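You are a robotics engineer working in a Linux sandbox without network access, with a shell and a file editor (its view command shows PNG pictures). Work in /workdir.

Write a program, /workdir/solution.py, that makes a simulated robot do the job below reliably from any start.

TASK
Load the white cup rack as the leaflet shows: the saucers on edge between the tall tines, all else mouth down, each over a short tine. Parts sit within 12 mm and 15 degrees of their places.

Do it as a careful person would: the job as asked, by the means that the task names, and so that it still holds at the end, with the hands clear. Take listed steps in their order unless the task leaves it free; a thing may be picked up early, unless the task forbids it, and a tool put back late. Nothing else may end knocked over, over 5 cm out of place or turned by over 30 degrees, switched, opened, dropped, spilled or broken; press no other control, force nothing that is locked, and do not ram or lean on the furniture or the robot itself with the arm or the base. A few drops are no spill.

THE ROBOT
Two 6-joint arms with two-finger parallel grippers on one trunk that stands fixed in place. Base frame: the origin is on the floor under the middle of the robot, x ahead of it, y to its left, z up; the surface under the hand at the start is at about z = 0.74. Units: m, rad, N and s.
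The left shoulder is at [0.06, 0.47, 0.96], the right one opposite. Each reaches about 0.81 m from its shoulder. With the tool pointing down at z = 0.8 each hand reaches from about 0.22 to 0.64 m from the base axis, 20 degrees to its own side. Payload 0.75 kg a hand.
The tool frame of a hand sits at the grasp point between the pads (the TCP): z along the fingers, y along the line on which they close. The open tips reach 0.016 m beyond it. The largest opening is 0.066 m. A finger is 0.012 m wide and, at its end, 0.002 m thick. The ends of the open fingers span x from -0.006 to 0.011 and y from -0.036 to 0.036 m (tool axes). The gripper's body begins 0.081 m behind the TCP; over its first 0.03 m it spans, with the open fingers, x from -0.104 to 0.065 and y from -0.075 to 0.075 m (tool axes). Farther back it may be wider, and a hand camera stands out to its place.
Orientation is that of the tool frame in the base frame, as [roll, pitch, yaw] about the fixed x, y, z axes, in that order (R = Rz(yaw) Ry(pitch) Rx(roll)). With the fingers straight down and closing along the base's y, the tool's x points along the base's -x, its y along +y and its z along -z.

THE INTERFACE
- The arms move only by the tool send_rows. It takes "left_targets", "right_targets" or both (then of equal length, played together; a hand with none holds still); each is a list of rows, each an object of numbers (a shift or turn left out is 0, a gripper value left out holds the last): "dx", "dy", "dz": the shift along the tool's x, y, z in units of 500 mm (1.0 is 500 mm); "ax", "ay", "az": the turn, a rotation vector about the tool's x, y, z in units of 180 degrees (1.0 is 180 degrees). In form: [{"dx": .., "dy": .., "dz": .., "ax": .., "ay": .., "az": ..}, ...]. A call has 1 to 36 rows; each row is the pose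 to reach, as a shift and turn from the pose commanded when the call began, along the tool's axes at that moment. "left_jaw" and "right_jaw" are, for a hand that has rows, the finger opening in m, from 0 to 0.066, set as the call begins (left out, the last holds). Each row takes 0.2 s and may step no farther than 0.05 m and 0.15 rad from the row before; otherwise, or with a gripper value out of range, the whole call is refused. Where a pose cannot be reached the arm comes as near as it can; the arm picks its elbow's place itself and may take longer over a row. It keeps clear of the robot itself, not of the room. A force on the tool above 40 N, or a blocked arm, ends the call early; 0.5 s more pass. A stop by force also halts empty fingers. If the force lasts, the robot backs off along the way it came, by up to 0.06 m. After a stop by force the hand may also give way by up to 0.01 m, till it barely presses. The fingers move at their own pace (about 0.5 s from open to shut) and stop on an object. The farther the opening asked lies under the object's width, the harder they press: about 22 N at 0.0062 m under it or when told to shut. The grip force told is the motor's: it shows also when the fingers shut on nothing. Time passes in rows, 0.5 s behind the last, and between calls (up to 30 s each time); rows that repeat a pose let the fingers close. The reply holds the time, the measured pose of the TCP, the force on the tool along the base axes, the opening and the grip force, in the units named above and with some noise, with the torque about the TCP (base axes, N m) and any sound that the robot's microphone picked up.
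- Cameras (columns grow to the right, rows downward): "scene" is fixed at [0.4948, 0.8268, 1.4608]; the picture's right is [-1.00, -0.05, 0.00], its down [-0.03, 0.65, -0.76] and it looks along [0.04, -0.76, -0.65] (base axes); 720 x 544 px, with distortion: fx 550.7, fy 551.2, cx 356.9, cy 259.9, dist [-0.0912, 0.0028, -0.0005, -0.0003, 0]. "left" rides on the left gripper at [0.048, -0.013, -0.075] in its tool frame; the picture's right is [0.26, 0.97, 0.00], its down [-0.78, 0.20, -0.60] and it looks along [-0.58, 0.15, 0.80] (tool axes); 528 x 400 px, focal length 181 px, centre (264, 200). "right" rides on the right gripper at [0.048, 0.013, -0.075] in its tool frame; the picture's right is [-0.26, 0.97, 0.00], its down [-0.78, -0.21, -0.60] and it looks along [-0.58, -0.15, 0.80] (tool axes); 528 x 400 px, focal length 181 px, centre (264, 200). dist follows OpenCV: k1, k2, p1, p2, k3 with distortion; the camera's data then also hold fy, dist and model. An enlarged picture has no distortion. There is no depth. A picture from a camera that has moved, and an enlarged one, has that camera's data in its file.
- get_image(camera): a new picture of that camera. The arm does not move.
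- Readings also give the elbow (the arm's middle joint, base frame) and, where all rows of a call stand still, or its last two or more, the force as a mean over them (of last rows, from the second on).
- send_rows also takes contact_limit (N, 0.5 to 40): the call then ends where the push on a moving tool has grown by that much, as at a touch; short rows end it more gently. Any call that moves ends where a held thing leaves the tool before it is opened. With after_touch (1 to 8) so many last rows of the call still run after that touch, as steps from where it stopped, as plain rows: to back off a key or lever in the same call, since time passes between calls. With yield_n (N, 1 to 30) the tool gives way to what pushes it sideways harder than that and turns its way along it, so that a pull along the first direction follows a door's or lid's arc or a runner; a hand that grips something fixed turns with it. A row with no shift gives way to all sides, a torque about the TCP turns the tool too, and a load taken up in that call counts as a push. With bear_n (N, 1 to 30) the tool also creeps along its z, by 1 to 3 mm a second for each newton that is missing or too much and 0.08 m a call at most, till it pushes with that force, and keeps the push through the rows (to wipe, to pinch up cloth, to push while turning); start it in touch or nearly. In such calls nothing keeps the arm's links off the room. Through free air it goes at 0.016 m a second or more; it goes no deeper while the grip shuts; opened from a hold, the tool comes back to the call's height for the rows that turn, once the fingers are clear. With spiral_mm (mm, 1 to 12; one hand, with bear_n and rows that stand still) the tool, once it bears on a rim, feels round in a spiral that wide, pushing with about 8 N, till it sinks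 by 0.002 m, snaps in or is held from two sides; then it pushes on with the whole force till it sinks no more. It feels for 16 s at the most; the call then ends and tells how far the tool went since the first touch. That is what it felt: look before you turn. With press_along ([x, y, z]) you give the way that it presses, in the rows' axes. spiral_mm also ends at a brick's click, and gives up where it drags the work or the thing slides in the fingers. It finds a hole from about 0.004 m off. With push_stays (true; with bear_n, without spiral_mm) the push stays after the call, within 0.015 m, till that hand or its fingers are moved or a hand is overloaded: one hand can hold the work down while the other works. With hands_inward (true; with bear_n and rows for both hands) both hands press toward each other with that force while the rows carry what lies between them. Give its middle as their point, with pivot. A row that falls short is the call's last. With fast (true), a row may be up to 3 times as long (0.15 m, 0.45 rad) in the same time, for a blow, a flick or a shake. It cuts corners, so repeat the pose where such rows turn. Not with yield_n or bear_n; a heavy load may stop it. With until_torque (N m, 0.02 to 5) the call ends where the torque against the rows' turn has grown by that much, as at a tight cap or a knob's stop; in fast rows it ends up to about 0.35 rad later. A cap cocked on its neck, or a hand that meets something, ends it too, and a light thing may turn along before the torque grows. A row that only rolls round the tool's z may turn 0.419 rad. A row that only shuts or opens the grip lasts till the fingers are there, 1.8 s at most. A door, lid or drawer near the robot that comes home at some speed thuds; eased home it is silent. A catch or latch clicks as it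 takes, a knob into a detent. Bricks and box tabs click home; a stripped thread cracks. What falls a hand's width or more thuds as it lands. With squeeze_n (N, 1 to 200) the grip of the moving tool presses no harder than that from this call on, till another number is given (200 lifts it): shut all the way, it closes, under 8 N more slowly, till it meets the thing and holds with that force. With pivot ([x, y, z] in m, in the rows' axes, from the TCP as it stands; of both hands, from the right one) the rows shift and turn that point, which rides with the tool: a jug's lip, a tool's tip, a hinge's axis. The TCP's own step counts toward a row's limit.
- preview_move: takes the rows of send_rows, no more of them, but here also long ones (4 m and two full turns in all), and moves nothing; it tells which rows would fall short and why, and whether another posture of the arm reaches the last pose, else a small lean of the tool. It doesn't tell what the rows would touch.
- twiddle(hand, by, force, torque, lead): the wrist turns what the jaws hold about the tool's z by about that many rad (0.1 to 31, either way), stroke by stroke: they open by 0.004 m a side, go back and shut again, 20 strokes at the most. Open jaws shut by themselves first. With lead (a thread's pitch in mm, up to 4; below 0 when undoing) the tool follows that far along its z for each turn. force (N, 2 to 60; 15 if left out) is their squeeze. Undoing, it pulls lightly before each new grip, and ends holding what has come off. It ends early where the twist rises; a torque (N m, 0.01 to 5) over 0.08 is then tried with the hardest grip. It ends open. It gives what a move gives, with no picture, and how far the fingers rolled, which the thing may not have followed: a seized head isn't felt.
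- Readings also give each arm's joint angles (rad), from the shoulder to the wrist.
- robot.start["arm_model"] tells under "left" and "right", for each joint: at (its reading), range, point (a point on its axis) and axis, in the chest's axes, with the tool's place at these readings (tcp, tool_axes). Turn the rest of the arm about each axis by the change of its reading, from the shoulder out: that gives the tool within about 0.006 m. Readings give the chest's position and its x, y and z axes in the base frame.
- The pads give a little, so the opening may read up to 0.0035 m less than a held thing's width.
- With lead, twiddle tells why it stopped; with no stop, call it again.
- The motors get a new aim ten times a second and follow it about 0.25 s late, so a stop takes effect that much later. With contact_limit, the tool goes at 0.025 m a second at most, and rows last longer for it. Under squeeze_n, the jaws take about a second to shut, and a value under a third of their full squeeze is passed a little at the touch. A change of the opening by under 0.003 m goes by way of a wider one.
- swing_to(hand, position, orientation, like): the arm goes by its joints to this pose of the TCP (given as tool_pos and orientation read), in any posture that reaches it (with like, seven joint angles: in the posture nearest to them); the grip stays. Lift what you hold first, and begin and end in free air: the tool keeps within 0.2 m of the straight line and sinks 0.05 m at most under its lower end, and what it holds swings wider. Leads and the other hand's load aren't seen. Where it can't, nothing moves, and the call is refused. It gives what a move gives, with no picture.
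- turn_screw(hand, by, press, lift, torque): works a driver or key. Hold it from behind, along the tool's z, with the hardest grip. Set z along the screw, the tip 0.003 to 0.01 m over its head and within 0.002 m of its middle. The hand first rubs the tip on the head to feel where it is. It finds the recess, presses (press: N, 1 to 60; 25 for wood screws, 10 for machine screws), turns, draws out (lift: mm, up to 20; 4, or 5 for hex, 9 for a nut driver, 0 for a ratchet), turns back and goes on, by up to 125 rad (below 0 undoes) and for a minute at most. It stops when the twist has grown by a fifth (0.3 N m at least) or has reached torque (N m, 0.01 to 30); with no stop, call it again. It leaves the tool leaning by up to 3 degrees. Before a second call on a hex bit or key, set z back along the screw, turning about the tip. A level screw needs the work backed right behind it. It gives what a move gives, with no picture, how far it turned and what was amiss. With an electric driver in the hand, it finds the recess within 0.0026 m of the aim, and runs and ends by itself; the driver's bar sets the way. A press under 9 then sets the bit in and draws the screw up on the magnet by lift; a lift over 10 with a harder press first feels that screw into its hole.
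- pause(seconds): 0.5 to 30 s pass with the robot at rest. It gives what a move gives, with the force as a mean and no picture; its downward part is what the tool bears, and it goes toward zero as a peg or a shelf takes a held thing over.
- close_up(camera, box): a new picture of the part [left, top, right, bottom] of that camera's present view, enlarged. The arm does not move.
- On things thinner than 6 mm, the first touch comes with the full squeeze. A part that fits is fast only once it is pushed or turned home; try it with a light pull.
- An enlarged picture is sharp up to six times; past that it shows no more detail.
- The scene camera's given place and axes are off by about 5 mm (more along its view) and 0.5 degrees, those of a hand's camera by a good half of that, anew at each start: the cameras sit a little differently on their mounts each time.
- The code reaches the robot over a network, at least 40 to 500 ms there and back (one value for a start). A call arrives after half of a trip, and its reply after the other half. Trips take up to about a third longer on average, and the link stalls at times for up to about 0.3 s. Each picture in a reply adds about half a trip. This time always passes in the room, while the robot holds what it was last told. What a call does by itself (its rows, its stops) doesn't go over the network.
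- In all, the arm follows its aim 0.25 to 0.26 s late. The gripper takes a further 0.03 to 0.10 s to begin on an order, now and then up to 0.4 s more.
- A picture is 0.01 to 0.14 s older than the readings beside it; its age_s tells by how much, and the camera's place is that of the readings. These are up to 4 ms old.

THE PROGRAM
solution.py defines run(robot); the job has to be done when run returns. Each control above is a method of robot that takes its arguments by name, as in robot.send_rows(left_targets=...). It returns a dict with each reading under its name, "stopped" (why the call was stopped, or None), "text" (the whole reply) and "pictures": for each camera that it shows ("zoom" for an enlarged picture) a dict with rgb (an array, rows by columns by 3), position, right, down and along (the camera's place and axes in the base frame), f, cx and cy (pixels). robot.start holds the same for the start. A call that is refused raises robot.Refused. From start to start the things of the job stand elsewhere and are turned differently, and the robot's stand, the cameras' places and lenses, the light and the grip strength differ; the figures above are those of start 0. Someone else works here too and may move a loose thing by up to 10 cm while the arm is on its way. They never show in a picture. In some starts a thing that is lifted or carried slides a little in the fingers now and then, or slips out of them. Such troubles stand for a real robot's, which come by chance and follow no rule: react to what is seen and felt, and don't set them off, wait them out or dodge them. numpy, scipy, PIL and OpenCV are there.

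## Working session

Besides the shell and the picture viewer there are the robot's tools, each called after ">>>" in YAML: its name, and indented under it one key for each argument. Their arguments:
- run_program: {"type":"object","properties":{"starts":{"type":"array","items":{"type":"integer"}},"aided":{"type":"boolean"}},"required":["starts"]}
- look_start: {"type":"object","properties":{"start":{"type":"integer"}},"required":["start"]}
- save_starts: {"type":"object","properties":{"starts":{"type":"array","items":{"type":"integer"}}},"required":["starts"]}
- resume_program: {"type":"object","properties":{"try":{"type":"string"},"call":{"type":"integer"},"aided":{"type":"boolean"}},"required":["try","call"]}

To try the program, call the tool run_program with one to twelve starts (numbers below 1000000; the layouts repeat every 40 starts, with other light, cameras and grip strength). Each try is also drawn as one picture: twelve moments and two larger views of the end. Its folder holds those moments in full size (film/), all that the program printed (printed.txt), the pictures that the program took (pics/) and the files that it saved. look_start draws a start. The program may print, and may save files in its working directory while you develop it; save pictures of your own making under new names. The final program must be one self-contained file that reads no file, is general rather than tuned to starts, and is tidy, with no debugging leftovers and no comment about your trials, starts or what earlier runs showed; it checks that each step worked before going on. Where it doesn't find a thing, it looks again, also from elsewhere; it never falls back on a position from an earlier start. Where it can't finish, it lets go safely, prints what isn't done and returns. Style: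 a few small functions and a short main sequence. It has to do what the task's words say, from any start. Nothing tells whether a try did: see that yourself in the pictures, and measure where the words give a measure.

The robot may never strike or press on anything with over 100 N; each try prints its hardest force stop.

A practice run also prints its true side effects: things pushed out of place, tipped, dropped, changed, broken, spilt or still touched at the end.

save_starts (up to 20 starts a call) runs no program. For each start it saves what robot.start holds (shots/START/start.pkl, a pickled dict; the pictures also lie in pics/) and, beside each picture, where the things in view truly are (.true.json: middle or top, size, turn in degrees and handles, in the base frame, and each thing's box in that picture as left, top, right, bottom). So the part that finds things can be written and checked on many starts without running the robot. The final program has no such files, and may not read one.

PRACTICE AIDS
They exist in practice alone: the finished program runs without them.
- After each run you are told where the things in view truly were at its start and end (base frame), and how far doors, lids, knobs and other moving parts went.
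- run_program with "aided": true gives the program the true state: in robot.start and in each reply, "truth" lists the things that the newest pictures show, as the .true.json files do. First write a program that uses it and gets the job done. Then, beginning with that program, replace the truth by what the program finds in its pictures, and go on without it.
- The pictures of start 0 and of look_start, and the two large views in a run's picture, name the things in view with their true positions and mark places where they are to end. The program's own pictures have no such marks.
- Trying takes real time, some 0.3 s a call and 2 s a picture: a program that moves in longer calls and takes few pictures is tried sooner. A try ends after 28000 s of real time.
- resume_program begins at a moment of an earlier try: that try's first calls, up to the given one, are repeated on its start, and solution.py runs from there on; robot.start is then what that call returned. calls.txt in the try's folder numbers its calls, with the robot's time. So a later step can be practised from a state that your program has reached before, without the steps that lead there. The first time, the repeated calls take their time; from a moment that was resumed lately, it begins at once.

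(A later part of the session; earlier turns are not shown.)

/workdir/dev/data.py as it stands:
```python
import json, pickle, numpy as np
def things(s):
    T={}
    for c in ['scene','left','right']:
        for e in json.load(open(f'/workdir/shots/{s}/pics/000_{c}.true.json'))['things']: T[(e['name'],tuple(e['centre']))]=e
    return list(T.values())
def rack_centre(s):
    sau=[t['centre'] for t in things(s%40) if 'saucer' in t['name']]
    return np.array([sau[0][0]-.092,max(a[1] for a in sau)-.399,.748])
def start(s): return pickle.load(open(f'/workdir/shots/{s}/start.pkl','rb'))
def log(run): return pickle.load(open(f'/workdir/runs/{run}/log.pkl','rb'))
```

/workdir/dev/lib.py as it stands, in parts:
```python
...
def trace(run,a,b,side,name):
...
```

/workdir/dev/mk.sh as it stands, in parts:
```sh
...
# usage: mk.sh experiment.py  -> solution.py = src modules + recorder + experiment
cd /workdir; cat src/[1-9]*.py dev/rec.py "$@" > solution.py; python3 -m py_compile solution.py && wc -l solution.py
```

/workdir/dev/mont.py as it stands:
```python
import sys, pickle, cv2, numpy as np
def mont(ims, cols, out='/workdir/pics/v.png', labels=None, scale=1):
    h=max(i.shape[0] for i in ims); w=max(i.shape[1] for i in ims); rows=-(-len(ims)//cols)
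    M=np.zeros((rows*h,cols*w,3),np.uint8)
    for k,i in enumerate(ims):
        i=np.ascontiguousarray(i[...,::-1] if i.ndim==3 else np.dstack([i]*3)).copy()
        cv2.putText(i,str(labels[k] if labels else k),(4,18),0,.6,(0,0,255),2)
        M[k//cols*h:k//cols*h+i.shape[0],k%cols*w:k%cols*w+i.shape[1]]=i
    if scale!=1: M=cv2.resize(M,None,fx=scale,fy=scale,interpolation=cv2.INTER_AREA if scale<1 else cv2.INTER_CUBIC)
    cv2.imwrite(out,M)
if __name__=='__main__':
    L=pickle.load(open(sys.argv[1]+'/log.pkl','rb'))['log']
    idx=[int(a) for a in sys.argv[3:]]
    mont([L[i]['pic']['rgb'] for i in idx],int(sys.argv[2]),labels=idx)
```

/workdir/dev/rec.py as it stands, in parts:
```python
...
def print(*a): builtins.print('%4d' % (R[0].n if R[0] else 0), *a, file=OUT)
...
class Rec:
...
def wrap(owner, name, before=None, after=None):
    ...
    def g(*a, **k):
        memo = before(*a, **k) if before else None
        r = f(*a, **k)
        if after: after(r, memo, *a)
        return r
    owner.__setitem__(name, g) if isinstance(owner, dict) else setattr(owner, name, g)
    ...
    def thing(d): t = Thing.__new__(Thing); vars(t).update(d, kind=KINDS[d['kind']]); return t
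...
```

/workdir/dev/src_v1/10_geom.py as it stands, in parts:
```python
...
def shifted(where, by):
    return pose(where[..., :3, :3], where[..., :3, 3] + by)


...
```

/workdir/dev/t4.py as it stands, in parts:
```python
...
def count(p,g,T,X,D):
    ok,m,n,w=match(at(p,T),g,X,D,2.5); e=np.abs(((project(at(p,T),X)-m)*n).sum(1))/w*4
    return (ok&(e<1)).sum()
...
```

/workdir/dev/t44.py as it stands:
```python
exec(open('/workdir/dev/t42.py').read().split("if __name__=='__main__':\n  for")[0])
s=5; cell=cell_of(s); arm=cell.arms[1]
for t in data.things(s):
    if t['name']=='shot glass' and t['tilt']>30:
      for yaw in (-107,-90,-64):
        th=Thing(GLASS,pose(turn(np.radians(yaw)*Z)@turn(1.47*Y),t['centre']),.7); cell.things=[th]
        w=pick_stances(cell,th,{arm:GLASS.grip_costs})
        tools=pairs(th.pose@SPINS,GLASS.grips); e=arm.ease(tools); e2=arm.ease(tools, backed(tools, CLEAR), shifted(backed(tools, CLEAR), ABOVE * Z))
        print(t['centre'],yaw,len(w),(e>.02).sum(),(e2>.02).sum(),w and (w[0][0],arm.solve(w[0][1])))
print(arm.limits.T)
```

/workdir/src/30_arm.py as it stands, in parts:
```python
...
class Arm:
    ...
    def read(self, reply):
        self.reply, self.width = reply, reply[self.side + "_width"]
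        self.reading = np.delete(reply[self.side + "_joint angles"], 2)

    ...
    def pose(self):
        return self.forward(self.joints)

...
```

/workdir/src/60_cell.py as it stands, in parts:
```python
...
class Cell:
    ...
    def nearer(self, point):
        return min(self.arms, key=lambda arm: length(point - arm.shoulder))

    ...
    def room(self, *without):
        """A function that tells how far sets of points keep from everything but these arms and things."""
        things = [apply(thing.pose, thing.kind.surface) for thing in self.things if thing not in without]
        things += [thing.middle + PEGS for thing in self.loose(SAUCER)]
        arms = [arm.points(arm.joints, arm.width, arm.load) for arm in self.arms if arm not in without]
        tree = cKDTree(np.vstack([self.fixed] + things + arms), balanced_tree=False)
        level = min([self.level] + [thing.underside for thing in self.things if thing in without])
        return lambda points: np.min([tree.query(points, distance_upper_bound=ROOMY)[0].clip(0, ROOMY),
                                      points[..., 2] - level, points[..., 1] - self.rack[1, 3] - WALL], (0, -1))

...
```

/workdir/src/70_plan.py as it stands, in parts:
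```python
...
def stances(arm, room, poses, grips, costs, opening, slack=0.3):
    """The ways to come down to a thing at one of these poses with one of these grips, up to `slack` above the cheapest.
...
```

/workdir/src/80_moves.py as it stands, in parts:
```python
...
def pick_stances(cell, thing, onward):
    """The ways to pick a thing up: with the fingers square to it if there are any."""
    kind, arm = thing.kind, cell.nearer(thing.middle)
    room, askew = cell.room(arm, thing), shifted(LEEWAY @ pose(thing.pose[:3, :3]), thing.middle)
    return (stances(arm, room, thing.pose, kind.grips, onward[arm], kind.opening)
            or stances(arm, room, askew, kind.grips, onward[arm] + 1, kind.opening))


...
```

```bash
cd /workdir; export OMP_NUM_THREADS=1 OPENBLAS_NUM_THREADS=1
python3 - <<'E'
def sub(f,a,b):
    s=open(f).read(); assert s.count(a)==1,(f,a,s.count(a)); open(f,'w').write(s.replace(a,b))
sub('src/80_moves.py','''    """The ways to pick a thing up: with the fingers square to it if there are any."""
    kind, arm = thing.kind, cell.nearer(thing.middle)
    room, askew = cell.room(arm, thing), shifted(LEEWAY @ pose(thing.pose[:3, :3]), thing.middle)
    return (stances(arm, room, thing.pose, kind.grips, onward[arm], kind.opening)
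            or stances(arm, room, askew, kind.grips, onward[arm] + 1, kind.opening))
''','''    """The ways to pick a thing up: with the fingers square to it or, where that is cramped, a little askew."""
    kind, arm = thing.kind, cell.nearer(thing.middle)
    room, askew = cell.room(arm, thing), shifted(LEEWAY @ pose(thing.pose[:3, :3]), thing.middle)
    ways = stances(arm, room, thing.pose, kind.grips, onward[arm], kind.opening)
    if not ways or ways[0][0] > onward[arm][ways[0][2]] + 3:
        ways += stances(arm, room, askew, kind.grips, onward[arm] + 1, kind.opening)
    return sorted(ways, key=lambda way: way[0])
''')
sub('src/60_cell.py','[thing.underside for thing','[thing.underside - 0.003 for thing')
E
python3 dev/t44.py | cut -c1-120; python3 dev/t42.py | grep ' L '; dev/mk.sh dev/full.py
```

```text
[0.346, -0.446, 0.76] -107 21 894 746 (np.float64(0.10736161800310981), array([ 0.1569,  0.3099,  2.3156, -0.1692,  0.56
[0.346, -0.446, 0.76] -90 20 1044 753 (np.float64(0.13358921699478785), array([ 0.1641,  0.2975,  2.3404, -0.1981,  0.52
[0.346, -0.446, 0.76] -64 20 1017 740 (np.float64(0.15540421098697615), array([ 0.1448,  0.2788,  2.3742, -0.2145,  0.46
[0.715, -0.458, 0.76] -107 83 135 123 (np.float64(2.9249817601516055), array([-0.0464,  1.1005,  0.7568,  0.1985,  0.965
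[0.715, -0.458, 0.76] -90 67 116 107 (np.float64(5.530997824628884), array([-0.0254,  1.1644,  0.6196,  0.1025,  1.0696,
[0.715, -0.458, 0.76] -64 291 120 120 (np.float64(2.128970006060174), array([ 0.1971,  1.1108,  0.8919, -0.8418,  0.8671
[[-2.9343 -1.6951  0.42   -2.9343  0.25   -2.9343]
 [ 2.9343  1.2217  2.9867  2.9343  1.9     2.9343]]
0 [ 0.779 -0.284  0.76 ] L r0.743 -30:c10.4 f3 t60 -15:c3.8 f12 t50 0:c3.8 f12 t45 15:c3.8 f12 t45 30:c3.6 f11 t46
2 [ 0.781 -0.527  0.76 ] L r0.723 -30:c2.5 f12 t50 -15:c2.6 f12 t45 0:c2.6 f12 t45 15:c2.0 f12 t50 30:c2.8 f12 t50
9 [ 0.656 -0.036  0.76 ] L r0.737 -30:none(e0.03) -15:none(e0.03) 0:none(e0.04) 15:none(e0.05) 30:none(e0.05)
15 [ 0.776 -0.307  0.76 ] L r0.734 -30:c5.6 f7 t48 -15:c3.2 f12 t45 0:c2.9 f12 t45 15:c3.0 f12 t45 30:c2.5 f12 t50
26 [ 0.656 -0.009  0.766] L r0.753 -30:none(e-0.05) -15:none(e-0.03) 0:none(e-0.00) 15:none(e0.00) 30:none(e0.01)
27 [ 0.731 -0.259  0.76 ] L r0.703 -30:c2.7 f11 t44 -15:c2.1 f12 t50 0:c1.5 f11 t35 15:c1.1 f11 t35 30:c1.3 f11 t35
31 [ 0.78  -0.276  0.76 ] L r0.746 -30:none(e0.01) -15:c8.8 f4 t47 0:c9.2 f4 t47 15:c6.6 f7 t59 30:c4.0 f13 t58
33 [ 0.777 -0.323  0.76 ] L r0.732 -30:c3.9 f12 t59 -15:c3.0 f12 t45 0:c2.8 f12 t45 15:c3.0 f12 t45 30:c2.4 f12 t50
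1295 solution.py
```

>>> run_program:
  starts: [0,1,2,5,7,14,24,33]
  aided: true

```text
start 0: the program ran to its end; ended at 230 s after 89 calls; force stops 0; side effects: none; picture: runs/015_start0/film.png
truly, at the start (base frame, m): espresso saucer middle [0.62, 0.449, 0.808], turned -90.0 degrees; espresso saucer middle [0.62, 0.403, 0.808], turned -90.0 degrees; espresso saucer middle [0.62, 0.357, 0.808], turned -90.0 degrees; espresso saucer middle [0.62, 0.311, 0.808], turned -90.0 degrees; espresso cup middle [0.505, 0.43, 0.775], turned -90.0 degrees; espresso cup middle [0.505, 0.335, 0.775], turned -90.0 degrees; espresso cup middle [0.413, 0.43, 0.775], turned -90.0 degrees; espresso cup middle [0.393, 0.352, 0.775], turned 76.0 degrees; shot glass middle [0.657, -0.191, 0.778], turned 22.0 degrees; shot glass middle [0.779, -0.284, 0.76], turned 104.0 degrees; shot glass middle [0.573, -0.225, 0.778], turned -90.0 degrees; shot glass middle [0.629, -0.446, 0.77], turned 159.0 degrees; egg cup middle [0.488, -0.23, 0.77], turned -90.0 degrees; egg cup middle [0.488, -0.322, 0.77], turned -90.0 degrees; egg cup middle [0.406, -0.23, 0.77], turned -90.0 degrees; egg cup middle [0.406, -0.322, 0.77], turned -90.0 degrees
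truly, at the end (base frame, m): espresso saucer middle [0.62, 0.449, 0.808], turned -90.0 degrees; espresso saucer middle [0.604, 0.063, 0.817], turned -2.0 degrees; espresso saucer middle [0.62, 0.357, 0.808], turned -90.0 degrees; espresso saucer middle [0.62, 0.311, 0.808], turned -90.0 degrees; espresso cup middle [0.505, 0.43, 0.775], turned -90.0 degrees; espresso cup middle [0.505, 0.335, 0.775], turned -90.0 degrees; espresso cup middle [0.413, 0.43, 0.775], turned -90.0 degrees; espresso cup middle [0.393, 0.352, 0.775], turned 76.0 degrees; shot glass middle [0.657, -0.191, 0.778], turned 22.0 degrees; shot glass middle [0.779, -0.284, 0.76], turned 104.0 degrees; shot glass middle [0.573, -0.225, 0.778], turned -90.0 degrees; egg cup middle [0.488, -0.23, 0.77], turned -90.0 degrees; egg cup middle [0.488, -0.322, 0.77], turned -90.0 degrees; egg cup middle [0.406, -0.23, 0.77], turned -90.0 degrees; egg cup middle [0.406, -0.322, 0.77], turned -90.0 degrees; cup rack middle [0.528, 0.05, 0.793], turned -90.0 degrees

start 1: the program ran to its end; ended at 210 s after 75 calls; force stops 0; side effects: none; picture: runs/015_start1/film.png
truly, at the start (base frame, m): espresso saucer middle [0.52, 0.399, 0.808], turned -90.0 degrees; espresso saucer middle [0.52, 0.353, 0.808], turned -90.0 degrees; espresso saucer middle [0.52, 0.307, 0.808], turned -90.0 degrees; espresso saucer middle [0.52, 0.261, 0.808], turned -90.0 degrees; espresso cup middle [0.405, 0.38, 0.775], turned -90.0 degrees; espresso cup middle [0.405, 0.285, 0.775], turned -90.0 degrees; espresso cup middle [0.313, 0.38, 0.775], turned -90.0 degrees; espresso cup middle [0.313, 0.285, 0.775], turned -90.0 degrees; shot glass middle [0.604, -0.433, 0.778], turned -67.0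 degrees; shot glass middle [0.498, -0.509, 0.76], turned 13.0 degrees; shot glass middle [0.567, -0.246, 0.778], turned 74.0 degrees; shot glass middle [0.701, -0.287, 0.77], turned -108.0 degrees; egg cup middle [0.388, -0.28, 0.77], turned -90.0 degrees; egg cup middle [0.388, -0.372, 0.77], turned -90.0 degrees; egg cup middle [0.307, -0.263, 0.77], turned -86.0 degrees; egg cup middle [0.316, -0.366, 0.77], turned -5.0 degrees
truly, at the end (base frame, m): espresso saucer middle [0.527, 0.399, 0.812], turned -6.0 degrees; espresso saucer middle [0.52, 0.353, 0.808], turned -90.0 degrees; espresso saucer middle [0.52, 0.307, 0.808], turned -90.0 degrees; espresso saucer middle [0.52, 0.261, 0.808], turned -90.0 degrees; espresso cup middle [0.405, 0.38, 0.775], turned -90.0 degrees; espresso cup middle [0.405, 0.285, 0.775], turned -90.0 degrees; espresso cup middle [0.313, 0.38, 0.775], turned -90.0 degrees; espresso cup middle [0.313, 0.285, 0.775], turned -90.0 degrees; shot glass middle [0.604, -0.433, 0.778], turned -67.0 degrees; shot glass middle [0.498, -0.509, 0.76], turned 13.0 degrees; shot glass middle [0.567, -0.246, 0.778], turned 74.0 degrees; shot glass middle [0.701, -0.287, 0.77], turned -108.0 degrees; egg cup middle [0.388, -0.28, 0.77], turned -90.0 degrees; egg cup middle [0.388, -0.372, 0.77], turned -90.0 degrees; egg cup middle [0.307, -0.263, 0.77], turned -86.0 degrees; egg cup middle [0.316, -0.366, 0.77], turned -5.0 degrees

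start 2: the program ran to its end; ended at 208 s after 71 calls; force stops 0; side effects: none; picture: runs/015_start2/film.png
truly, at the start (base frame, m): espresso saucer middle [0.62, 0.299, 0.808], turned -90.0 degrees; espresso saucer middle [0.62, 0.253, 0.808], turned -90.0 degrees; espresso saucer middle [0.62, 0.207, 0.808], turned -90.0 degrees; espresso saucer middle [0.62, 0.161, 0.808], turned -90.0 degrees; espresso cup middle [0.505, 0.28, 0.775], turned -90.0 degrees; espresso cup middle [0.505, 0.185, 0.775], turned -90.0 degrees; espresso cup middle [0.413, 0.28, 0.775], turned -90.0 degrees; espresso cup middle [0.413, 0.185, 0.775], turned -90.0 degrees; shot glass middle [0.781, -0.527, 0.76], turned 93.0 degrees; shot glass middle [0.624, -0.395, 0.778], turned 48.0 degrees; shot glass middle [0.436, -0.601, 0.77], turned -53.0 degrees; shot glass middle [0.586, -0.502, 0.778], turned 31.0 degrees; egg cup middle [0.488, -0.38, 0.77], turned -90.0 degrees; egg cup middle [0.478, -0.465, 0.77], turned 102.0 degrees; egg cup middle [0.424, -0.379, 0.77], turned -7.0 degrees; egg cup middle [0.406, -0.472, 0.77], turned -90.0 degrees
truly, at the end (base frame, m): espresso saucer middle [0.62, 0.299, 0.808], turned -90.0 degrees; espresso saucer middle [0.62, 0.253, 0.808], turned -90.0 degrees; espresso saucer middle [0.62, 0.207, 0.808], turned -90.0 degrees; espresso saucer middle [0.62, 0.161, 0.808], turned -90.0 degrees; espresso cup middle [0.505, 0.28, 0.775], turned -90.0 degrees; espresso cup middle [0.505, 0.185, 0.775], turned -90.0 degrees; espresso cup middle [0.413, 0.28, 0.775], turned -90.0 degrees; espresso cup middle [0.413, 0.185, 0.775], turned -90.0 degrees; shot glass middle [0.781, -0.527, 0.76], turned 93.0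 degrees; shot glass middle [0.624, -0.395, 0.778], turned 48.0 degrees; shot glass middle [0.436, -0.601, 0.77], turned -53.0 degrees; shot glass middle [0.586, -0.502, 0.778], turned 31.0 degrees; egg cup middle [0.488, -0.38, 0.77], turned -90.0 degrees; egg cup middle [0.478, -0.465, 0.77], turned 102.0 degrees; egg cup middle [0.424, -0.379, 0.77], turned -7.0 degrees; egg cup middle [0.406, -0.472, 0.77], turned -90.0 degrees

start 5: the program ran to its end; ended at 235 s after 86 calls; force stops 0; side effects: none; picture: runs/015_start5/film.png
truly, at the start (base frame, m): espresso saucer middle [0.62, 0.449, 0.808], turned -90.0 degrees; espresso saucer middle [0.62, 0.403, 0.808], turned -90.0 degrees; espresso saucer middle [0.62, 0.357, 0.808], turned -90.0 degrees; espresso saucer middle [0.62, 0.311, 0.808], turned -90.0 degrees; espresso cup middle [0.505, 0.43, 0.775], turned -90.0 degrees; espresso cup middle [0.505, 0.335, 0.775], turned -90.0 degrees; espresso cup middle [0.413, 0.43, 0.775], turned -90.0 degrees; espresso cup middle [0.418, 0.342, 0.775], turned -37.0 degrees; shot glass middle [0.691, -0.288, 0.778], turned 159.0 degrees; shot glass middle [0.346, -0.446, 0.76], turned 165.0 degrees; shot glass middle [0.555, -0.381, 0.778], turned -160.0 degrees; shot glass middle [0.715, -0.458, 0.76], turned 18.0 degrees; egg cup middle [0.502, -0.234, 0.77], turned -38.0 degrees; egg cup middle [0.495, -0.311, 0.77], turned 100.0 degrees; egg cup middle [0.407, -0.214, 0.77], turned -130.0 degrees; egg cup middle [0.406, -0.322, 0.77], turned -90.0 degrees
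truly, at the end (base frame, m): espresso saucer middle [0.62, 0.449, 0.808], turned -90.0 degrees; espresso saucer middle [0.62, 0.403, 0.808], turned -90.0 degrees; espresso saucer middle [0.604, 0.063, 0.817], turned -3.0 degrees; espresso saucer middle [0.62, 0.311, 0.808], turned -90.0 degrees; espresso cup middle [0.505, 0.43, 0.775], turned -90.0 degrees; espresso cup middle [0.505, 0.335, 0.775], turned -90.0 degrees; espresso cup middle [0.413, 0.43, 0.775], turned -90.0 degrees; espresso cup middle [0.418, 0.342, 0.775], turned -37.0 degrees; shot glass middle [0.691, -0.288, 0.778], turned 159.0 degrees; shot glass middle [0.346, -0.446, 0.76], turned 165.0 degrees; shot glass middle [0.555, -0.381, 0.778], turned -160.0 degrees; egg cup middle [0.502, -0.234, 0.77], turned -38.0 degrees; egg cup middle [0.495, -0.311, 0.77], turned 100.0 degrees; egg cup middle [0.407, -0.214, 0.77], turned -130.0 degrees; egg cup middle [0.406, -0.322, 0.77], turned -90.0 degrees; cup rack middle [0.528, 0.05, 0.793], turned -90.0 degrees

start 7: the program ran to its end; ended at 274 s after 105 calls; force stops 0; side effects: none; picture: runs/015_start7/film.png
truly, at the start (base frame, m): espresso saucer middle [0.52, 0.349, 0.808], turned -90.0 degrees; espresso saucer middle [0.52, 0.303, 0.808], turned -90.0 degrees; espresso saucer middle [0.52, 0.257, 0.808], turned -90.0 degrees; espresso saucer middle [0.52, 0.211, 0.808], turned -90.0 degrees; espresso cup middle [0.405, 0.33, 0.775], turned -90.0 degrees; espresso cup middle [0.405, 0.235, 0.775], turned -90.0 degrees; espresso cup middle [0.313, 0.33, 0.775], turned -90.0 degrees; espresso cup middle [0.329, 0.232, 0.775], turned -109.0 degrees; shot glass middle [0.503, -0.302, 0.778], turned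 -48.0 degrees; shot glass middle [0.716, -0.429, 0.77], turned -167.0 degrees; shot glass middle [0.453, -0.534, 0.76], turned -23.0 degrees; shot glass middle [0.296, -0.53, 0.77], turned -70.0 degrees; egg cup middle [0.388, -0.33, 0.77], turned -90.0 degrees; egg cup middle [0.396, -0.439, 0.77], turned -91.0 degrees; egg cup middle [0.306, -0.33, 0.77], turned -90.0 degrees; egg cup middle [0.306, -0.422, 0.77], turned -90.0 degrees
truly, at the end (base frame, m): espresso saucer middle [0.52, 0.349, 0.808], turned -90.0 degrees; espresso saucer middle [0.52, 0.303, 0.808], turned -90.0 degrees; espresso saucer middle [0.504, -0.037, 0.817], turned -1.0 degrees; espresso saucer middle [0.52, 0.211, 0.808], turned -90.0 degrees; espresso cup middle [0.405, 0.33, 0.775], turned -90.0 degrees; espresso cup middle [0.405, 0.235, 0.775], turned -90.0 degrees; espresso cup middle [0.313, 0.33, 0.775], turned -90.0 degrees; espresso cup middle [0.329, 0.232, 0.775], turned -110.0 degrees; shot glass middle [0.503, -0.302, 0.778], turned -48.0 degrees; shot glass middle [0.716, -0.429, 0.77], turned -167.0 degrees; shot glass middle [0.453, -0.534, 0.76], turned -23.0 degrees; shot glass middle [0.296, -0.53, 0.77], turned -70.0 degrees; egg cup middle [0.388, -0.33, 0.77], turned -90.0 degrees; egg cup middle [0.396, -0.439, 0.77], turned -91.0 degrees; egg cup middle [0.306, -0.33, 0.77], turned -90.0 degrees; egg cup middle [0.306, -0.422, 0.77], turned -90.0 degrees

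start 14: the program ran to its end; ended at 284 s after 105 calls; force stops 0; side effects: none; picture: runs/015_start14/film.png
truly, at the start (base frame, m): espresso saucer middle [0.62, 0.299, 0.808], turned -90.0 degrees; espresso saucer middle [0.62, 0.253, 0.808], turned -90.0 degrees; espresso saucer middle [0.62, 0.207, 0.808], turned -90.0 degrees; espresso saucer middle [0.62, 0.161, 0.808], turned -90.0 degrees; espresso cup middle [0.505, 0.28, 0.775], turned -90.0 degrees; espresso cup middle [0.505, 0.185, 0.775], turned -90.0 degrees; espresso cup middle [0.413, 0.28, 0.775], turned -90.0 degrees; espresso cup middle [0.413, 0.185, 0.775], turned -90.0 degrees; shot glass middle [0.635, -0.339, 0.778], turned -81.0 degrees; shot glass middle [0.469, -0.53, 0.778], turned -179.0 degrees; shot glass middle [0.673, -0.605, 0.76], turned -132.0 degrees; shot glass middle [0.635, -0.414, 0.778], turned 73.0 degrees; egg cup middle [0.488, -0.38, 0.77], turned -90.0 degrees; egg cup middle [0.502, -0.457, 0.77], turned -66.0 degrees; egg cup middle [0.406, -0.38, 0.77], turned -90.0 degrees; egg cup middle [0.406, -0.472, 0.77], turned -90.0 degrees
truly, at the end (base frame, m): espresso saucer middle [0.62, 0.299, 0.808], turned -90.0 degrees; espresso saucer middle [0.604, -0.087, 0.817], turned -1.0 degrees; espresso saucer middle [0.62, 0.207, 0.808], turned -90.0 degrees; espresso saucer middle [0.62, 0.161, 0.808], turned -90.0 degrees; espresso cup middle [0.505, 0.28, 0.775], turned -90.0 degrees; espresso cup middle [0.505, 0.185, 0.775], turned -90.0 degrees; espresso cup middle [0.413, 0.28, 0.775], turned -90.0 degrees; espresso cup middle [0.413, 0.185, 0.775], turned -90.0 degrees; shot glass middle [0.635, -0.339, 0.778], turned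 -82.0 degrees; shot glass middle [0.469, -0.53, 0.778], turned -179.0 degrees; shot glass middle [0.635, -0.414, 0.778], turned 73.0 degrees; egg cup middle [0.488, -0.38, 0.77], turned -90.0 degrees; egg cup middle [0.502, -0.457, 0.77], turned -66.0 degrees; egg cup middle [0.406, -0.38, 0.77], turned -90.0 degrees; egg cup middle [0.406, -0.472, 0.77], turned -90.0 degrees; cup rack middle [0.528, -0.1, 0.793], turned -90.0 degrees

start 24: the program ran to its end; ended at 208 s after 76 calls; force stops 0; side effects: none; picture: runs/015_start24/film.png
truly, at the start (base frame, m): espresso saucer middle [0.67, 0.399, 0.808], turned -90.0 degrees; espresso saucer middle [0.67, 0.353, 0.808], turned -90.0 degrees; espresso saucer middle [0.67, 0.307, 0.808], turned -90.0 degrees; espresso saucer middle [0.67, 0.261, 0.808], turned -90.0 degrees; espresso cup middle [0.555, 0.38, 0.775], turned -90.0 degrees; espresso cup middle [0.555, 0.285, 0.775], turned -90.0 degrees; espresso cup middle [0.486, 0.377, 0.775], turned -92.0 degrees; espresso cup middle [0.463, 0.285, 0.775], turned -90.0 degrees; shot glass middle [0.699, -0.322, 0.778], turned -165.0 degrees; shot glass middle [0.623, -0.275, 0.778], turned -90.0 degrees; shot glass middle [0.529, -0.468, 0.77], turned -93.0 degrees; egg cup middle [0.535, -0.264, 0.77], turned 156.0 degrees; egg cup middle [0.533, -0.389, 0.77], turned 14.0 degrees; egg cup middle [0.439, -0.258, 0.77], turned 149.0 degrees; egg cup middle [0.45, -0.386, 0.77], turned -121.0 degrees; cup rack middle [0.578, 0.0, 0.793], turned -90.0 degrees
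truly, at the end (base frame, m): espresso saucer middle [0.67, 0.399, 0.808], turned -90.0 degrees; espresso saucer middle [0.67, 0.353, 0.808], turned -90.0 degrees; espresso saucer middle [0.67, 0.307, 0.808], turned -90.0 degrees; espresso saucer middle [0.67, 0.261, 0.808], turned -90.0 degrees; espresso cup middle [0.555, 0.38, 0.775], turned -90.0 degrees; espresso cup middle [0.555, 0.285, 0.775], turned -90.0 degrees; espresso cup middle [0.486, 0.377, 0.775], turned -92.0 degrees; espresso cup middle [0.463, 0.285, 0.775], turned -90.0 degrees; shot glass middle [0.699, -0.322, 0.778], turned -165.0 degrees; shot glass middle [0.643, -0.528, 0.77], turned 120.0 degrees; shot glass middle [0.623, -0.275, 0.778], turned -90.0 degrees; shot glass middle [0.529, -0.468, 0.77], turned -93.0 degrees; egg cup middle [0.535, -0.264, 0.77], turned 156.0 degrees; egg cup middle [0.533, -0.389, 0.77], turned 14.0 degrees; egg cup middle [0.439, -0.258, 0.77], turned 149.0 degrees; egg cup middle [0.45, -0.386, 0.77], turned -121.0 degrees

start 33: the program ran to its end; ended at 220 s after 89 calls; force stops 0; side effects: cr saucer2 is still touched; picture: runs/015_start33/film.png
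truly, at the start (base frame, m): espresso saucer middle [0.62, 0.449, 0.808], turned -90.0 degrees; espresso saucer middle [0.62, 0.403, 0.808], turned -90.0 degrees; espresso saucer middle [0.62, 0.357, 0.808], turned -90.0 degrees; espresso saucer middle [0.62, 0.311, 0.808], turned -90.0 degrees; espresso cup middle [0.505, 0.43, 0.775], turned -90.0 degrees; espresso cup middle [0.518, 0.327, 0.775], turned 2.0 degrees; espresso cup middle [0.413, 0.43, 0.775], turned -90.0 degrees; espresso cup middle [0.413, 0.335, 0.775], turned -90.0 degrees; shot glass middle [0.777, -0.323, 0.76], turned 80.0 degrees; shot glass middle [0.643, -0.378, 0.778], turned -52.0 degrees; shot glass middle [0.596, -0.182, 0.778], turned -22.0 degrees; shot glass middle [0.401, -0.429, 0.77], turned -69.0 degrees; egg cup middle [0.488, -0.23, 0.77], turned -90.0 degrees; egg cup middle [0.488, -0.322, 0.77], turned -90.0 degrees; egg cup middle [0.406, -0.23, 0.77], turned -90.0 degrees; egg cup middle [0.388, -0.341, 0.77], turned 112.0 degrees
truly, at the end (base frame, m): espresso saucer middle [0.62, 0.449, 0.808], turned -90.0 degrees; espresso saucer middle [0.62, 0.403, 0.808], turned -90.0 degrees; espresso saucer middle [0.604, 0.062, 0.817], turned -1.0 degrees; espresso saucer middle [0.62, 0.311, 0.808], turned -90.0 degrees; espresso cup middle [0.505, 0.43, 0.775], turned -90.0 degrees; espresso cup middle [0.518, 0.327, 0.775], turned 2.0 degrees; espresso cup middle [0.413, 0.43, 0.775], turned -90.0 degrees; espresso cup middle [0.413, 0.335, 0.775], turned -90.0 degrees; shot glass middle [0.777, -0.323, 0.76], turned 80.0 degrees; shot glass middle [0.643, -0.378, 0.778], turned -52.0 degrees; shot glass middle [0.596, -0.182, 0.778], turned -22.0 degrees; egg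 cup middle [0.488, -0.23, 0.77], turned -90.0 degrees; egg cup middle [0.488, -0.322, 0.77], turned -90.0 degrees; egg cup middle [0.406, -0.23, 0.77], turned -90.0 degrees; cup rack middle [0.528, 0.05, 0.793], turned -90.0 degrees; grey work board middle [0.53, 0.05, 0.786], turned -90.0 degrees
```

```bash
cd /workdir; for s in 0 1 2 5 7 14 24 33; do echo "--- $s"; cut -c1-190 runs/015_start$s/out.txt | tail -n +2 | grep -v '^  File\|^    ' | head -22; done
```

```text
--- 0
  60 scan aucer [ 90. 399.  60.] 0.63 t89; aucer [ 90. 307.  58.] 0.56 t90; aucer [ 88. 353.  60.] 0.59 t89; aucer [ 90. 260.  59.] 0.52 t88;
  60 ==== load saucer [74.3 12.5 69. ] t 180
  64 scan aucer [ 90. 307.  58.] 0.56 t90; aucer [ 90. 260.  59.] 0.52 t88; aucer [ 90. 353.  59.] 0.67 t90; aucer [ 90. 401.  59.] 0.65 t92;
  70   refined [ 0.2 -0.1  0.  -0.  -0.   0.1] fit 0.66 true-est [ 0.1 -0.1  0.9] tilt true 89 est 90 yaw -90
  73   before closing left true-est [-0.5  0.1 -0.8](tool) tilt true 89 est 90 yaw -90
  74   closed left w 4.1 r41 z1.6 slant 33 lean -10 tool tilt 29 true-est [-0.5 -2.2 -0.8](tool) tilt true 88 est 90 yaw -96
  75  put
  79   check left w 4.0 moved [ 1.  -1.4  3.3  1.2 13.5 -1.6] r44 z1.9 slant 32 lean -9 fit 0.63 true-est [-1.6 -2.4 -2.8](tool) tilt true 87 est 86 yaw -4
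  89 Traceback (most recent call last):
TypeError: list indices must be integers or slices, not tuple

  89 end t 230 cpu 41 rss 296 wall 326
--- 1
  61 scan aucer [ 90. 400.  53.] 0.68 t90; aucer [ 89. 309.  58.] 0.60 t94; aucer [ 92. 261.  61.] 0.55 t89; aucer [ 89. 351.  53.] 0.61 t87;
  61 ==== load saucer [74.3 12.5 69. ] t 185
  65 scan aucer [ 89. 309.  58.] 0.60 t94; aucer [ 92. 261.  61.] 0.55 t89; aucer [ 91. 398.  59.] 0.67 t89; aucer [ 91. 351.  59.] 0.61 t87;
  70   refined [ 0.1  0.1  0.  -0.   0.  -0.2] fit 0.65 true-est [-0.7  0.7  1.4] tilt true 89 est 89 yaw -90
  73   before closing left true-est [ 0.4  0.8 -1.4](tool) tilt true 89 est 89 yaw -90
  74   closed left w 4.6 r43 z1.6 slant 33 lean -9 tool tilt 18 true-est [ 0.3  0.3 -1.5](tool) tilt true 89 est 89 yaw -97
  75    TEXT ['stopped in row 8 (left hand): the held thing left the tool; the commanded pose is now the measured one']
  75 Traceback (most recent call last):
TypeError: list indices must be integers or slices, not tuple

  75 end t 210 cpu 35 rss 297 wall 274
--- 2
  60 scan aucer [ 90. 351.  62.] 0.62 t86; aucer [ 84. 298.  56.] 0.44 t85;
  60 ==== load saucer [74.3 12.5 69. ] t 187
  64 scan aucer [ 89. 306.  60.] 0.65 t89; aucer [ 87. 395.  58.] 0.66 t85; aucer [ 89. 352.  61.] 0.67 t89;
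  69     approach missed [ 1.4 -2.3 10.2] [-3.3  1.  -6.1  0.2  0.4 -0.3] force [11.1, -7.7, 4.4]
  70   refined [-0.1  0.   0.   0.  -0.  -0.2] fit 0.66 true-est [ 1.2  1.  -1. ] tilt true 89 est 89 yaw -90
  71 Traceback (most recent call last):
TypeError: list indices must be integers or slices, not tuple

  71 end t 208 cpu 36 rss 297 wall 265
--- 5
  59 scan aucer [ 88. 354.  56.] 0.51 t97; aucer [ 90. 307.  60.] 0.54 t91;
  59 ==== load saucer [74.3 12.5 69. ] t 187
  63 scan aucer [ 90. 401.  58.] 0.63 t91; aucer [ 90. 258.  59.] 0.59 t88; aucer [ 89. 306.  59.] 0.61 t89; aucer [ 89. 351.  62.] 0.63 t88;
  67   refined [-0.   0.1  0.  -0.  -0.  -0. ] fit 0.61 true-est [0.8 1.1 0.6] tilt true 89 est 89 yaw -90
  69   before closing left true-est [-0.9  1.2 -0. ](tool) tilt true 89 est 89 yaw -90
  70   closed left w 4.4 r40 z1.6 slant 31 lean -10 tool tilt 27 true-est [-0.9 -0.4 -0. ](tool) tilt true 88 est 89 yaw -90
  71  put
  75   check left w 4.2 moved [-2.1 -1.5  3.9  1.6 12.7 -0.1] r43 z1.3 slant 26 lean -10 fit 0.57 true-est [-2.  -0.4 -1.9](tool) tilt true 87 est 87 yaw -5
  86 Traceback (most recent call last):
TypeError: list indices must be integers or slices, not tuple

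  86 end t 235 cpu 52 rss 294 wall 349
--- 7
  61 scan aucer [ 88. 355.  61.] 0.64 t94; aucer [-55. 312.  50.] 0.43 t87; aucer [ 90. 306.  61.] 0.60 t90; aucer [ 99. 402.  49.] 0.55 t91;
  61 ==== load saucer [74.3 12.5 69. ] t 193
  65 scan aucer [ 90. 397.  58.] 0.65 t88; aucer [ 89. 305.  60.] 0.70 t89; aucer [ 89. 350.  59.] 0.68 t86; aucer [ 89. 259.  60.] 0.64 t89;
  70   refined [ 0.  0.  0. -0. -0. -0.] fit 0.69 true-est [0.6 1.8 0.3] tilt true 89 est 89 yaw -90
  73   before closing left true-est [-0.7  1.8  0.2](tool) tilt true 89 est 89 yaw -90
  74   closed left w 4.5 r39 z1.6 slant 0 lean -11 tool tilt 16 true-est [-0.7 -0.   0.2](tool) tilt true 88 est 89 yaw -91
  75  handover
  80   check left w 4.2 moved [-1.  -3.1  1.7  1.8  9.   1.3] r41 z0.2 slant 1 lean -13 fit 0.60 true-est [ 0.2  0.5 -1.3](tool) tilt true 101 est 101 yaw -42
  85   before closing right true-est [-0.2 -1.7  2. ](tool) tilt true 101 est 101 yaw -42
  86   closed right w 4.8 r42 z1.6 slant 2 lean -13 tool tilt 50 true-est [-0.2 -1.9  2. ](tool) tilt true 100 est 101 yaw -43
  89  put
  93   check right w 4.4 moved [-2.4  1.  -1.7  0.3 -3.6 -0.4] r40 z2.4 slant 2 lean -13 fit 0.33 true-est [ 0.8 -0.5  2.4](tool) tilt true 90 est 90 yaw -2
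  97     approach missed [0.9 1.3 9.4] [-3.9  2.1 -1.  -0.1  0.5  0.1] force [-18.4, -19.8, -8.3]
 105 Traceback (most recent call last):
TypeError: list indices must be integers or slices, not tuple

 105 end t 274 cpu 49 rss 294 wall 392
--- 14
  61 scan aucer [ 90. 353.  61.] 0.62 t86; aucer [ 91. 393.  49.] 0.44 t88; aucer [ 92. 309.  59.] 0.51 t89;
  61 ==== load saucer [74.3 12.5 69. ] t 198
  65 scan aucer [ 90. 353.  61.] 0.62 t86; aucer [ 92. 309.  61.] 0.62 t89; aucer [ 89. 400.  60.] 0.67 t90;
  69   refined [-0.2 -1.7  0.   0.   0.  -0.7] fit 0.64 true-est [ 0.3  1.3 -0.8] tilt true 89 est 86 yaw -90
  73   before closing left true-est [0.2 1.2 1. ](tool) tilt true 89 est 86 yaw -90
  74   closed left w 4.7 r41 z1.6 slant 18 lean -11 tool tilt 24 true-est [ 0.1 -0.8  0.9](tool) tilt true 89 est 86 yaw -109
  75  handover
  80   check left w 4.4 moved [-2.7 -2.5  0.6  0.4  0.7  1.5] r41 z-0.9 slant 14 lean -12 fit 0.62 true-est [ 3.1 -1.8  4.4](tool) tilt true 98 est 101 yaw -33
  85   before closing right true-est [-5.5 -2.5  6.2](tool) tilt true 98 est 101 yaw -32
  86   closed right w 4.5 r40 z1.6 slant 15 lean -12 tool tilt 41 true-est [-5.3 -2.9  6.9](tool) tilt true 98 est 101 yaw -32
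  89  put
  93   check right w 4.4 moved [-5.8  0.3  6.3  0.5 -0.8 -0.5] r45 z3.4 slant 6 lean -13 fit 0.35 true-est [-2.9  0.1 -3. ](tool) tilt true 89 est 90 yaw -3
 105 Traceback (most recent call last):
TypeError: list indices must be integers or slices, not tuple

 105 end t 284 cpu 39 rss 295 wall 387
--- 24
  65 scan aucer [ 90. 307.  61.] 0.53 t90; aucer [ 90. 355.  62.] 0.55 t91;
  65 ==== load saucer [74.3 12.5 69. ] t 189
  69 scan aucer [ 90. 355.  62.] 0.55 t91; aucer [ 89. 399.  60.] 0.66 t90; aucer [ 90. 305.  61.] 0.65 t88;
  75   refined [-0.2 -1.   0.  -0.   0.  -0.6] fit 0.62 true-est [ 0.  -0.7 -2.3] tilt true 89 est 91 yaw -90
  76 Traceback (most recent call last):
TypeError: list indices must be integers or slices, not tuple

  76 end t 208 cpu 55 rss 297 wall 300
--- 33
  60 scan aucer [ 89. 306.  62.] 0.62 t89;
  60 ==== load saucer [74.3 12.5 69. ] t 173
  64 scan aucer [ 89. 306.  62.] 0.62 t89; aucer [ 89. 400.  60.] 0.68 t90; aucer [ 87. 262.  55.] 0.47 t96;
  68   refined [ 0.   0.3  0.  -0.   0.   0.6] fit 0.67 true-est [ 1.2  0.9 -1.7] tilt true 89 est 89 yaw -90
  72   before closing left true-est [-0.7  0.6  2.1](tool) tilt true 89 est 89 yaw -90
  73   closed left w 4.2 r41 z1.6 slant 15 lean -11 tool tilt 18 true-est [-0.7 -1.4  2.1](tool) tilt true 88 est 89 yaw -88
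  74  put
  78   check left w 4.6 moved [ 2.9 -0.9 13.3  2.3  7.  -0.8] r54 z5.6 slant 15 lean -13 fit 0.63 true-est [ 0.3 -2.6 -1.5](tool) tilt true 85 est 86 yaw -11
  89 Traceback (most recent call last):
TypeError: list indices must be integers or slices, not tuple

  89 end t 219 cpu 35 rss 297 wall 287
```

```bash
cd /workdir; tail -24 runs/015_start0/out.txt | cut -c1-200; tail -24 runs/015_start2/out.txt | cut -c1-200; cat runs/015_start1/calls.txt | tail -4 | cut -c1-250
```

```text
  File "solution.py", line 1106, in put
    arm.jaw(min(arm.width + 0.013, OPEN))
    ~~~~~~~^^^^^^^^^^^^^^^^^^^^^^^^^^^^^^
  File "solution.py", line 336, in jaw
    self.send([self.forward(self.aim)] * (rest + 1), opening)
    ~~~~~~~~~^^^^^^^^^^^^^^^^^^^^^^^^^^^^^^^^^^^^^^^^^^^^^^^^
  File "solution.py", line 302, in send
    self.read(self.robot.send_rows(**order))
    ~~~~~~~~~^^^^^^^^^^^^^^^^^^^^^^^^^^^^^^^
  File "solution.py", line 1232, in g
    if after: after(r, memo, *a)
              ~~~~~^^^^^^^^^^^^^
  File "solution.py", line 1293, in <lambda>
    wrap(Arm, 'read', after=lambda r, m, arm, reply: watch(reply))
                                                     ~~~~~^^^^^^^
  File "solution.py", line 1291, in watch
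    if min(length(apply(cell.rack, k.places[:, :3, 3]) - q).min() for k in KINDS) > 0.008:
       ~~~^^^^^^^^^^^^^^^^^^^^^^^^^^^^^^^^^^^^^^^^^^^^^^^^^^^^^^^^^^^^^^^^^^^^^^^
  File "solution.py", line 1291, in <genexpr>
    if min(length(apply(cell.rack, k.places[:, :3, 3]) - q).min() for k in KINDS) > 0.008:
                                   ~~~~~~~~^^^^^^^^^^
TypeError: list indices must be integers or slices, not tuple

  89 end t 230 cpu 41 rss 296 wall 326
  File "solution.py", line 310, in line
    self.follow(self.solve(np.vstack(legs)))
    ~~~~~~~~~~~^^^^^^^^^^^^^^^^^^^^^^^^^^^^^
  File "solution.py", line 293, in follow
    self.send(poses + poses[-1:], jaw)
    ~~~~~~~~~^^^^^^^^^^^^^^^^^^^^^^^^^
  File "solution.py", line 302, in send
    self.read(self.robot.send_rows(**order))
    ~~~~~~~~~^^^^^^^^^^^^^^^^^^^^^^^^^^^^^^^
  File "solution.py", line 1232, in g
    if after: after(r, memo, *a)
              ~~~~~^^^^^^^^^^^^^
  File "solution.py", line 1293, in <lambda>
    wrap(Arm, 'read', after=lambda r, m, arm, reply: watch(reply))
                                                     ~~~~~^^^^^^^
  File "solution.py", line 1291, in watch
    if min(length(apply(cell.rack, k.places[:, :3, 3]) - q).min() for k in KINDS) > 0.008:
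       ~~~^^^^^^^^^^^^^^^^^^^^^^^^^^^^^^^^^^^^^^^^^^^^^^^^^^^^^^^^^^^^^^^^^^^^^^^
  File "solution.py", line 1291, in <genexpr>
    if min(length(apply(cell.rack, k.places[:, :3, 3]) - q).min() for k in KINDS) > 0.008:
                                   ~~~~~~~~^^^^^^^^^^
TypeError: list indices must be integers or slices, not tuple

  71 end t 208 cpu 36 rss 297 wall 265
72 204.6 s send_rows
73 205.6 s send_rows
74 207.6 s send_rows
75 209.8 s send_rows
```

```bash
cd /workdir; export OMP_NUM_THREADS=1 OPENBLAS_NUM_THREADS=1
python3 - <<'E'
def sub(f,a,b):
    s=open(f).read(); assert s.count(a)==1,(f,a,s.count(a)); open(f,'w').write(s.replace(a,b))
sub('dev/rec.py','k.places[:, :3, 3]','np.array(k.places)[:, :3, 3]')
sub('dev/rec.py','''        memo = before(*a, **k) if before else None
        r = f(*a, **k)
        if after: after(r, memo, *a)
''','''        memo = None
        try: memo = before(*a, **k) if before else None
        except Exception: print('RECBUG', traceback.format_exc()[-300:])
        r = f(*a, **k)
        try: after and after(r, memo, *a)
        except Exception: print('RECBUG', traceback.format_exc()[-300:])
''')
E
cat > dev/t45.py <<'E'
exec(open('/workdir/dev/lib.py').read())
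trace(sys.argv[1],int(sys.argv[2]),int(sys.argv[3]),sys.argv[4],sys.argv[5])
E
python3 dev/t45.py 015_start1 71 75 left saucer; python3 dev/t45.py 015_start33 72 89 left saucer;  python3 dev/t45.py 015_start7 85 105 right saucer; ls runs/015_start1/film
```

```text
71 send 203.5 tcp [106.2 393.3 116.9] w22.3 [-4.3, 1.4, 3.4] thing [ 90. 399.  60.] in tool [30.9 -5.5 50.4] tilt 89 yaw -90 
72 send 204.6 tcp [ 99.8 397.7 103.8] w22.3 [2.8, -1.8, 4.9] thing [ 90. 399.  60.] in tool [20.9 -7.  39.1] tilt 89 yaw -90 
73 send 205.6 tcp [103.1 395.2 107.3] w22.3 [-13.3, 4.8, -0.4] thing [ 90. 399.  60.] in tool [25.4 -5.6 41.8] tilt 89 yaw -90 
74 send 207.6 tcp [103.5 395.2 107.8] w4.6 [-11.7, 3.5, 0.7] thing [ 90. 398.  60.] in tool [25.7 -6.7 42. ] tilt 89 yaw -97 {'left_jaw': 0.0}
75 send 209.8 tcp [104.9 393.6 206.8] w0.0 [5.2, -1.0, 4.9] thing [ 97. 399.  64.] in tool [ 47.5 -19.8 133.5] tilt 90 yaw -6 
72 send 191.2 tcp [ 88.4 306.5 110.4] w22.1 [-21.0, 8.0, -1.4] thing [ 90. 307.  60.] in tool [11.3 -8.7 48.3] tilt 89 yaw -90 
73 send 193.3 tcp [ 89.  305.9 111.2] w4.2 [-14.5, 5.6, 0.7] thing [ 90. 307.  60.] in tool [12.3 -8.3 49. ] tilt 88 yaw -88 {'left_jaw': 0.0}
74 send 195.5 tcp [ 88.2 306.4 207.8] w4.6 [-3.1, 1.6, -10.2] thing [ 89. 307. 147.] in tool [ 14.7 -10.3  58.1] tilt 84 yaw -95 
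75 send 199.4 tcp [ 49.6  13.2 219.3] w4.6 [-0.6, 1.0, 1.2] thing [ 81.  15. 168.] in tool [ 14.7 -10.2  57.4] tilt 85 yaw -10 
76 send 205.3 tcp [ 49.7  13.5 218.5] w4.3 [3.6, -3.9, 2.8] thing [ 81.  15. 166.] in tool [ 15.7 -10.7  58.1] tilt 85 yaw -11 {'right_jaw': 0.066}
77 clos 0.0 tcp [ 49.7  13.5 218.5] w4.3  thing [ 81.  15. 166.] in tool [ 15.7 -10.7  58.1] tilt 85 yaw -11 
78 clos 0.0 tcp [ 49.7  13.5 218.5] w4.3  thing [ 81.  15. 166.] in tool [ 15.7 -10.7  58.1] tilt 85 yaw -11 
79 send 207.5 tcp [ 36.4  10.  210. ] w4.3 [21.8, -30.2, -0.9] thing [ 73.  14. 163.] in tool [ 14.9 -10.3  56.9] tilt 88 yaw -5 
80 send 208.6 tcp [ 36.3  10.7 209.1] w4.3 [22.6, -29.0, -0.8] thing [ 73.  14. 161.] in tool [ 15.6 -11.4  57.4] tilt 88 yaw -5 
81 send 210.0 tcp [ 37.1  10.5 183.6] w4.3 [5.3, -6.7, 3.8] thing [ 74.  14. 136.] in tool [ 15.5 -11.1  57.2] tilt 88 yaw -5 
82 send 211.1 tcp [ 36.1  10.8 178.1] w4.3 [4.8, -6.5, 3.9] thing [ 73.  14. 130.] in tool [ 15.5 -11.5  57.6] tilt 88 yaw -5 
83 send 212.3 tcp [ 38.6   7.6 158.1] w4.4 [-18.1, 25.5, 1.5] thing [ 75.  13. 111.] in tool [15.5 -9.6 56.9] tilt 90 yaw -2 
84 send 213.3 tcp [ 38.    7.2 154.4] w4.4 [3.1, 0.0, 3.0] thing [ 74.  12. 107.] in tool [15.6 -9.9 56.8] tilt 90 yaw -2 
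85 send 214.3 tcp [ 37.    6.3 151.8] w4.4 [-3.1, 9.2, 2.8] thing [ 74.  12. 104.] in tool [15.4 -9.4 58. ] tilt 90 yaw -1 
86 send 215.4 tcp [ 37.2   6.1 151.9] w4.6 [-6.4, 13.8, 2.4] thing [ 73.  12. 104.] in tool [16.2 -9.  57.2] tilt 91 yaw -1 
87 send 216.8 tcp [ 36.4   5.7 121.1] w4.6 [-0.1, 3.1, 3.4] thing [72. 12. 74.] in tool [16.  -8.7 56.6] tilt 91 yaw 0 
88 send 217.8 tcp [ 36.4   5.3 120.4] w4.7 [2.9, -1.6, 4.5] thing [72. 11. 73.] in tool [16.2 -9.1 56.6] tilt 91 yaw 0 
89 send 219.4 tcp [ 31.8  -1.9 119.4] w17.9 [5.5, -6.7, 2.9] thing [74. 12. 69.] in tool [15.5 -1.4 65.4] tilt 90 yaw -1 {'left_jaw': 0.0177}
85 send 236.3 tcp [ 12.  -58.1 154.6] w22.5 [4.5, 0.9, 5.1] thing [ -0. -21. 120.] in tool [  2.7 -10.6  51. ] tilt 101 yaw -42 
86 send 238.5 tcp [ 11.6 -58.7 153.6] w4.8 [-2.1, -1.0, 3.7] thing [ -0. -21. 120.] in tool [ 3.6 -9.6 50.8] tilt 100 yaw -43 {'right_jaw': 0.0}
87 send 241.1 tcp [ 11.2 -59.2 152.2] w4.7 [-1.8, -0.8, 2.3] thing [ -2. -22. 118.] in tool [  3.7 -11.1  50.9] tilt 99 yaw -45 {'left_jaw': 0.022}
88 send 242.8 tcp [ 10.5 -58.4 152.2] w4.4 [-2.7, -1.4, 2.4] thing [ -2. -23. 118.] in tool [  2.4 -11.   49.5] tilt 99 yaw -45 
89 send 247.1 tcp [  9.8 -58.8 150.4] w4.4 [-1.7, -1.6, 1.9] thing [ -3. -23. 117.] in tool [  3.3 -10.7  49.4] tilt 98 yaw -45 {'left_jaw': 0.066}
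90 send 252.1 tcp [ 64.7  16.6 226.3] w4.4 [-13.9, -13.2, -3.9] thing [ 76.  20. 178.] in tool [ 3.2 -8.1 49. ] tilt 90 yaw -2 
91 send 257.1 tcp [ 65.1  17.  225.6] w4.4 [-9.0, -10.4, -1.7] thing [ 77.  21. 178.] in tool [ 2.4 -7.4 48.6] tilt 90 yaw -2 {'left_jaw': 0.066}
92 clos 0.0 tcp [ 65.1  17.  225.6] w4.4  thing [ 77.  21. 178.] in tool [ 2.4 -7.4 48.6] tilt 90 yaw -2 
93 clos 0.0 tcp [ 65.1  17.  225.6] w4.4  thing [ 77.  21. 178.] in tool [ 2.4 -7.4 48.6] tilt 90 yaw -2 
94 send 259.7 tcp [ 66.4  15.6 215. ] w4.4 [-19.4, -19.7, -6.7] thing [ 75.  19. 166.] in tool [ 2.6 -8.4 49.1] tilt 90 yaw -2 
95 send 260.8 tcp [ 66.8  14.4 207.8] w4.4 [4.9, 5.8, 5.6] thing [ 75.  18. 160.] in tool [ 2.3 -7.8 47.9] tilt 90 yaw -1 
96 send 262.0 tcp [ 67.8  11.5 200.1] w4.4 [10.8, 10.3, 5.5] thing [ 76.  15. 152.] in tool [ 2.4 -7.3 48.3] tilt 89 yaw -2 
97 send 263.1 tcp [ 61.6  16.5 204.6] w4.4 [-18.4, -19.8, -8.3] thing [ 69.  20. 157.] in tool [ 2.6 -7.4 47.7] tilt 89 yaw -2 
98 send 264.6 tcp [ 63.3  16.7 177.9] w4.4 [5.0, 6.1, 5.9] thing [ 71.  20. 129.] in tool [ 3.1 -8.2 48.8] tilt 89 yaw -2 
99 send 265.7 tcp [ 64.3  14.2 171.6] w4.4 [2.5, 3.3, 4.0] thing [ 72.  18. 124.] in tool [ 2.6 -7.1 47.8] tilt 89 yaw -2 
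100 send 266.8 tcp [ 66.2  14.8 173.7] w4.4 [-19.6, -19.6, -7.4] thing [ 74.  19. 126.] in tool [ 2.8 -7.1 47.9] tilt 89 yaw -2 
101 send 268.1 tcp [ 65.8   9.  148.6] w4.4 [20.5, 23.1, -0.8] thing [ 74.  13. 101.] in tool [ 2.3 -7.2 47.9] tilt 90 yaw -2 
102 send 269.3 tcp [ 65.2   8.2 152.3] w4.5 [-3.1, -1.3, -9.4] thing [ 73.  12. 104.] in tool [ 2.6 -7.4 48.4] tilt 90 yaw -1 
103 send 270.8 tcp [ 66.4   7.5 121.4] w4.5 [-3.2, -1.5, 1.0] thing [75. 12. 74.] in tool [ 2.4 -6.6 47.9] tilt 90 yaw -1 
104 send 272.0 tcp [ 66.2   8.  117. ] w4.5 [7.1, 8.5, 6.9] thing [74. 12. 69.] in tool [ 3.1 -7.5 48.2] tilt 90 yaw -1 
105 send 274.3 tcp [ 65.3   8.8 117.1] w17.4 [-6.6, -6.1, -0.7] thing [74. 13. 69.] in tool [ 2.2 -7.6 48.4] tilt 89 yaw -1 {'right_jaw': 0.017499999999999998}
00_0s.png
01_13s.png
02_30s.png
03_50s.png
04_69s.png
05_82s.png
06_97s.png
07_112s.png
08_126s.png
09_152s.png
10_193s.png
11_210s.png
```

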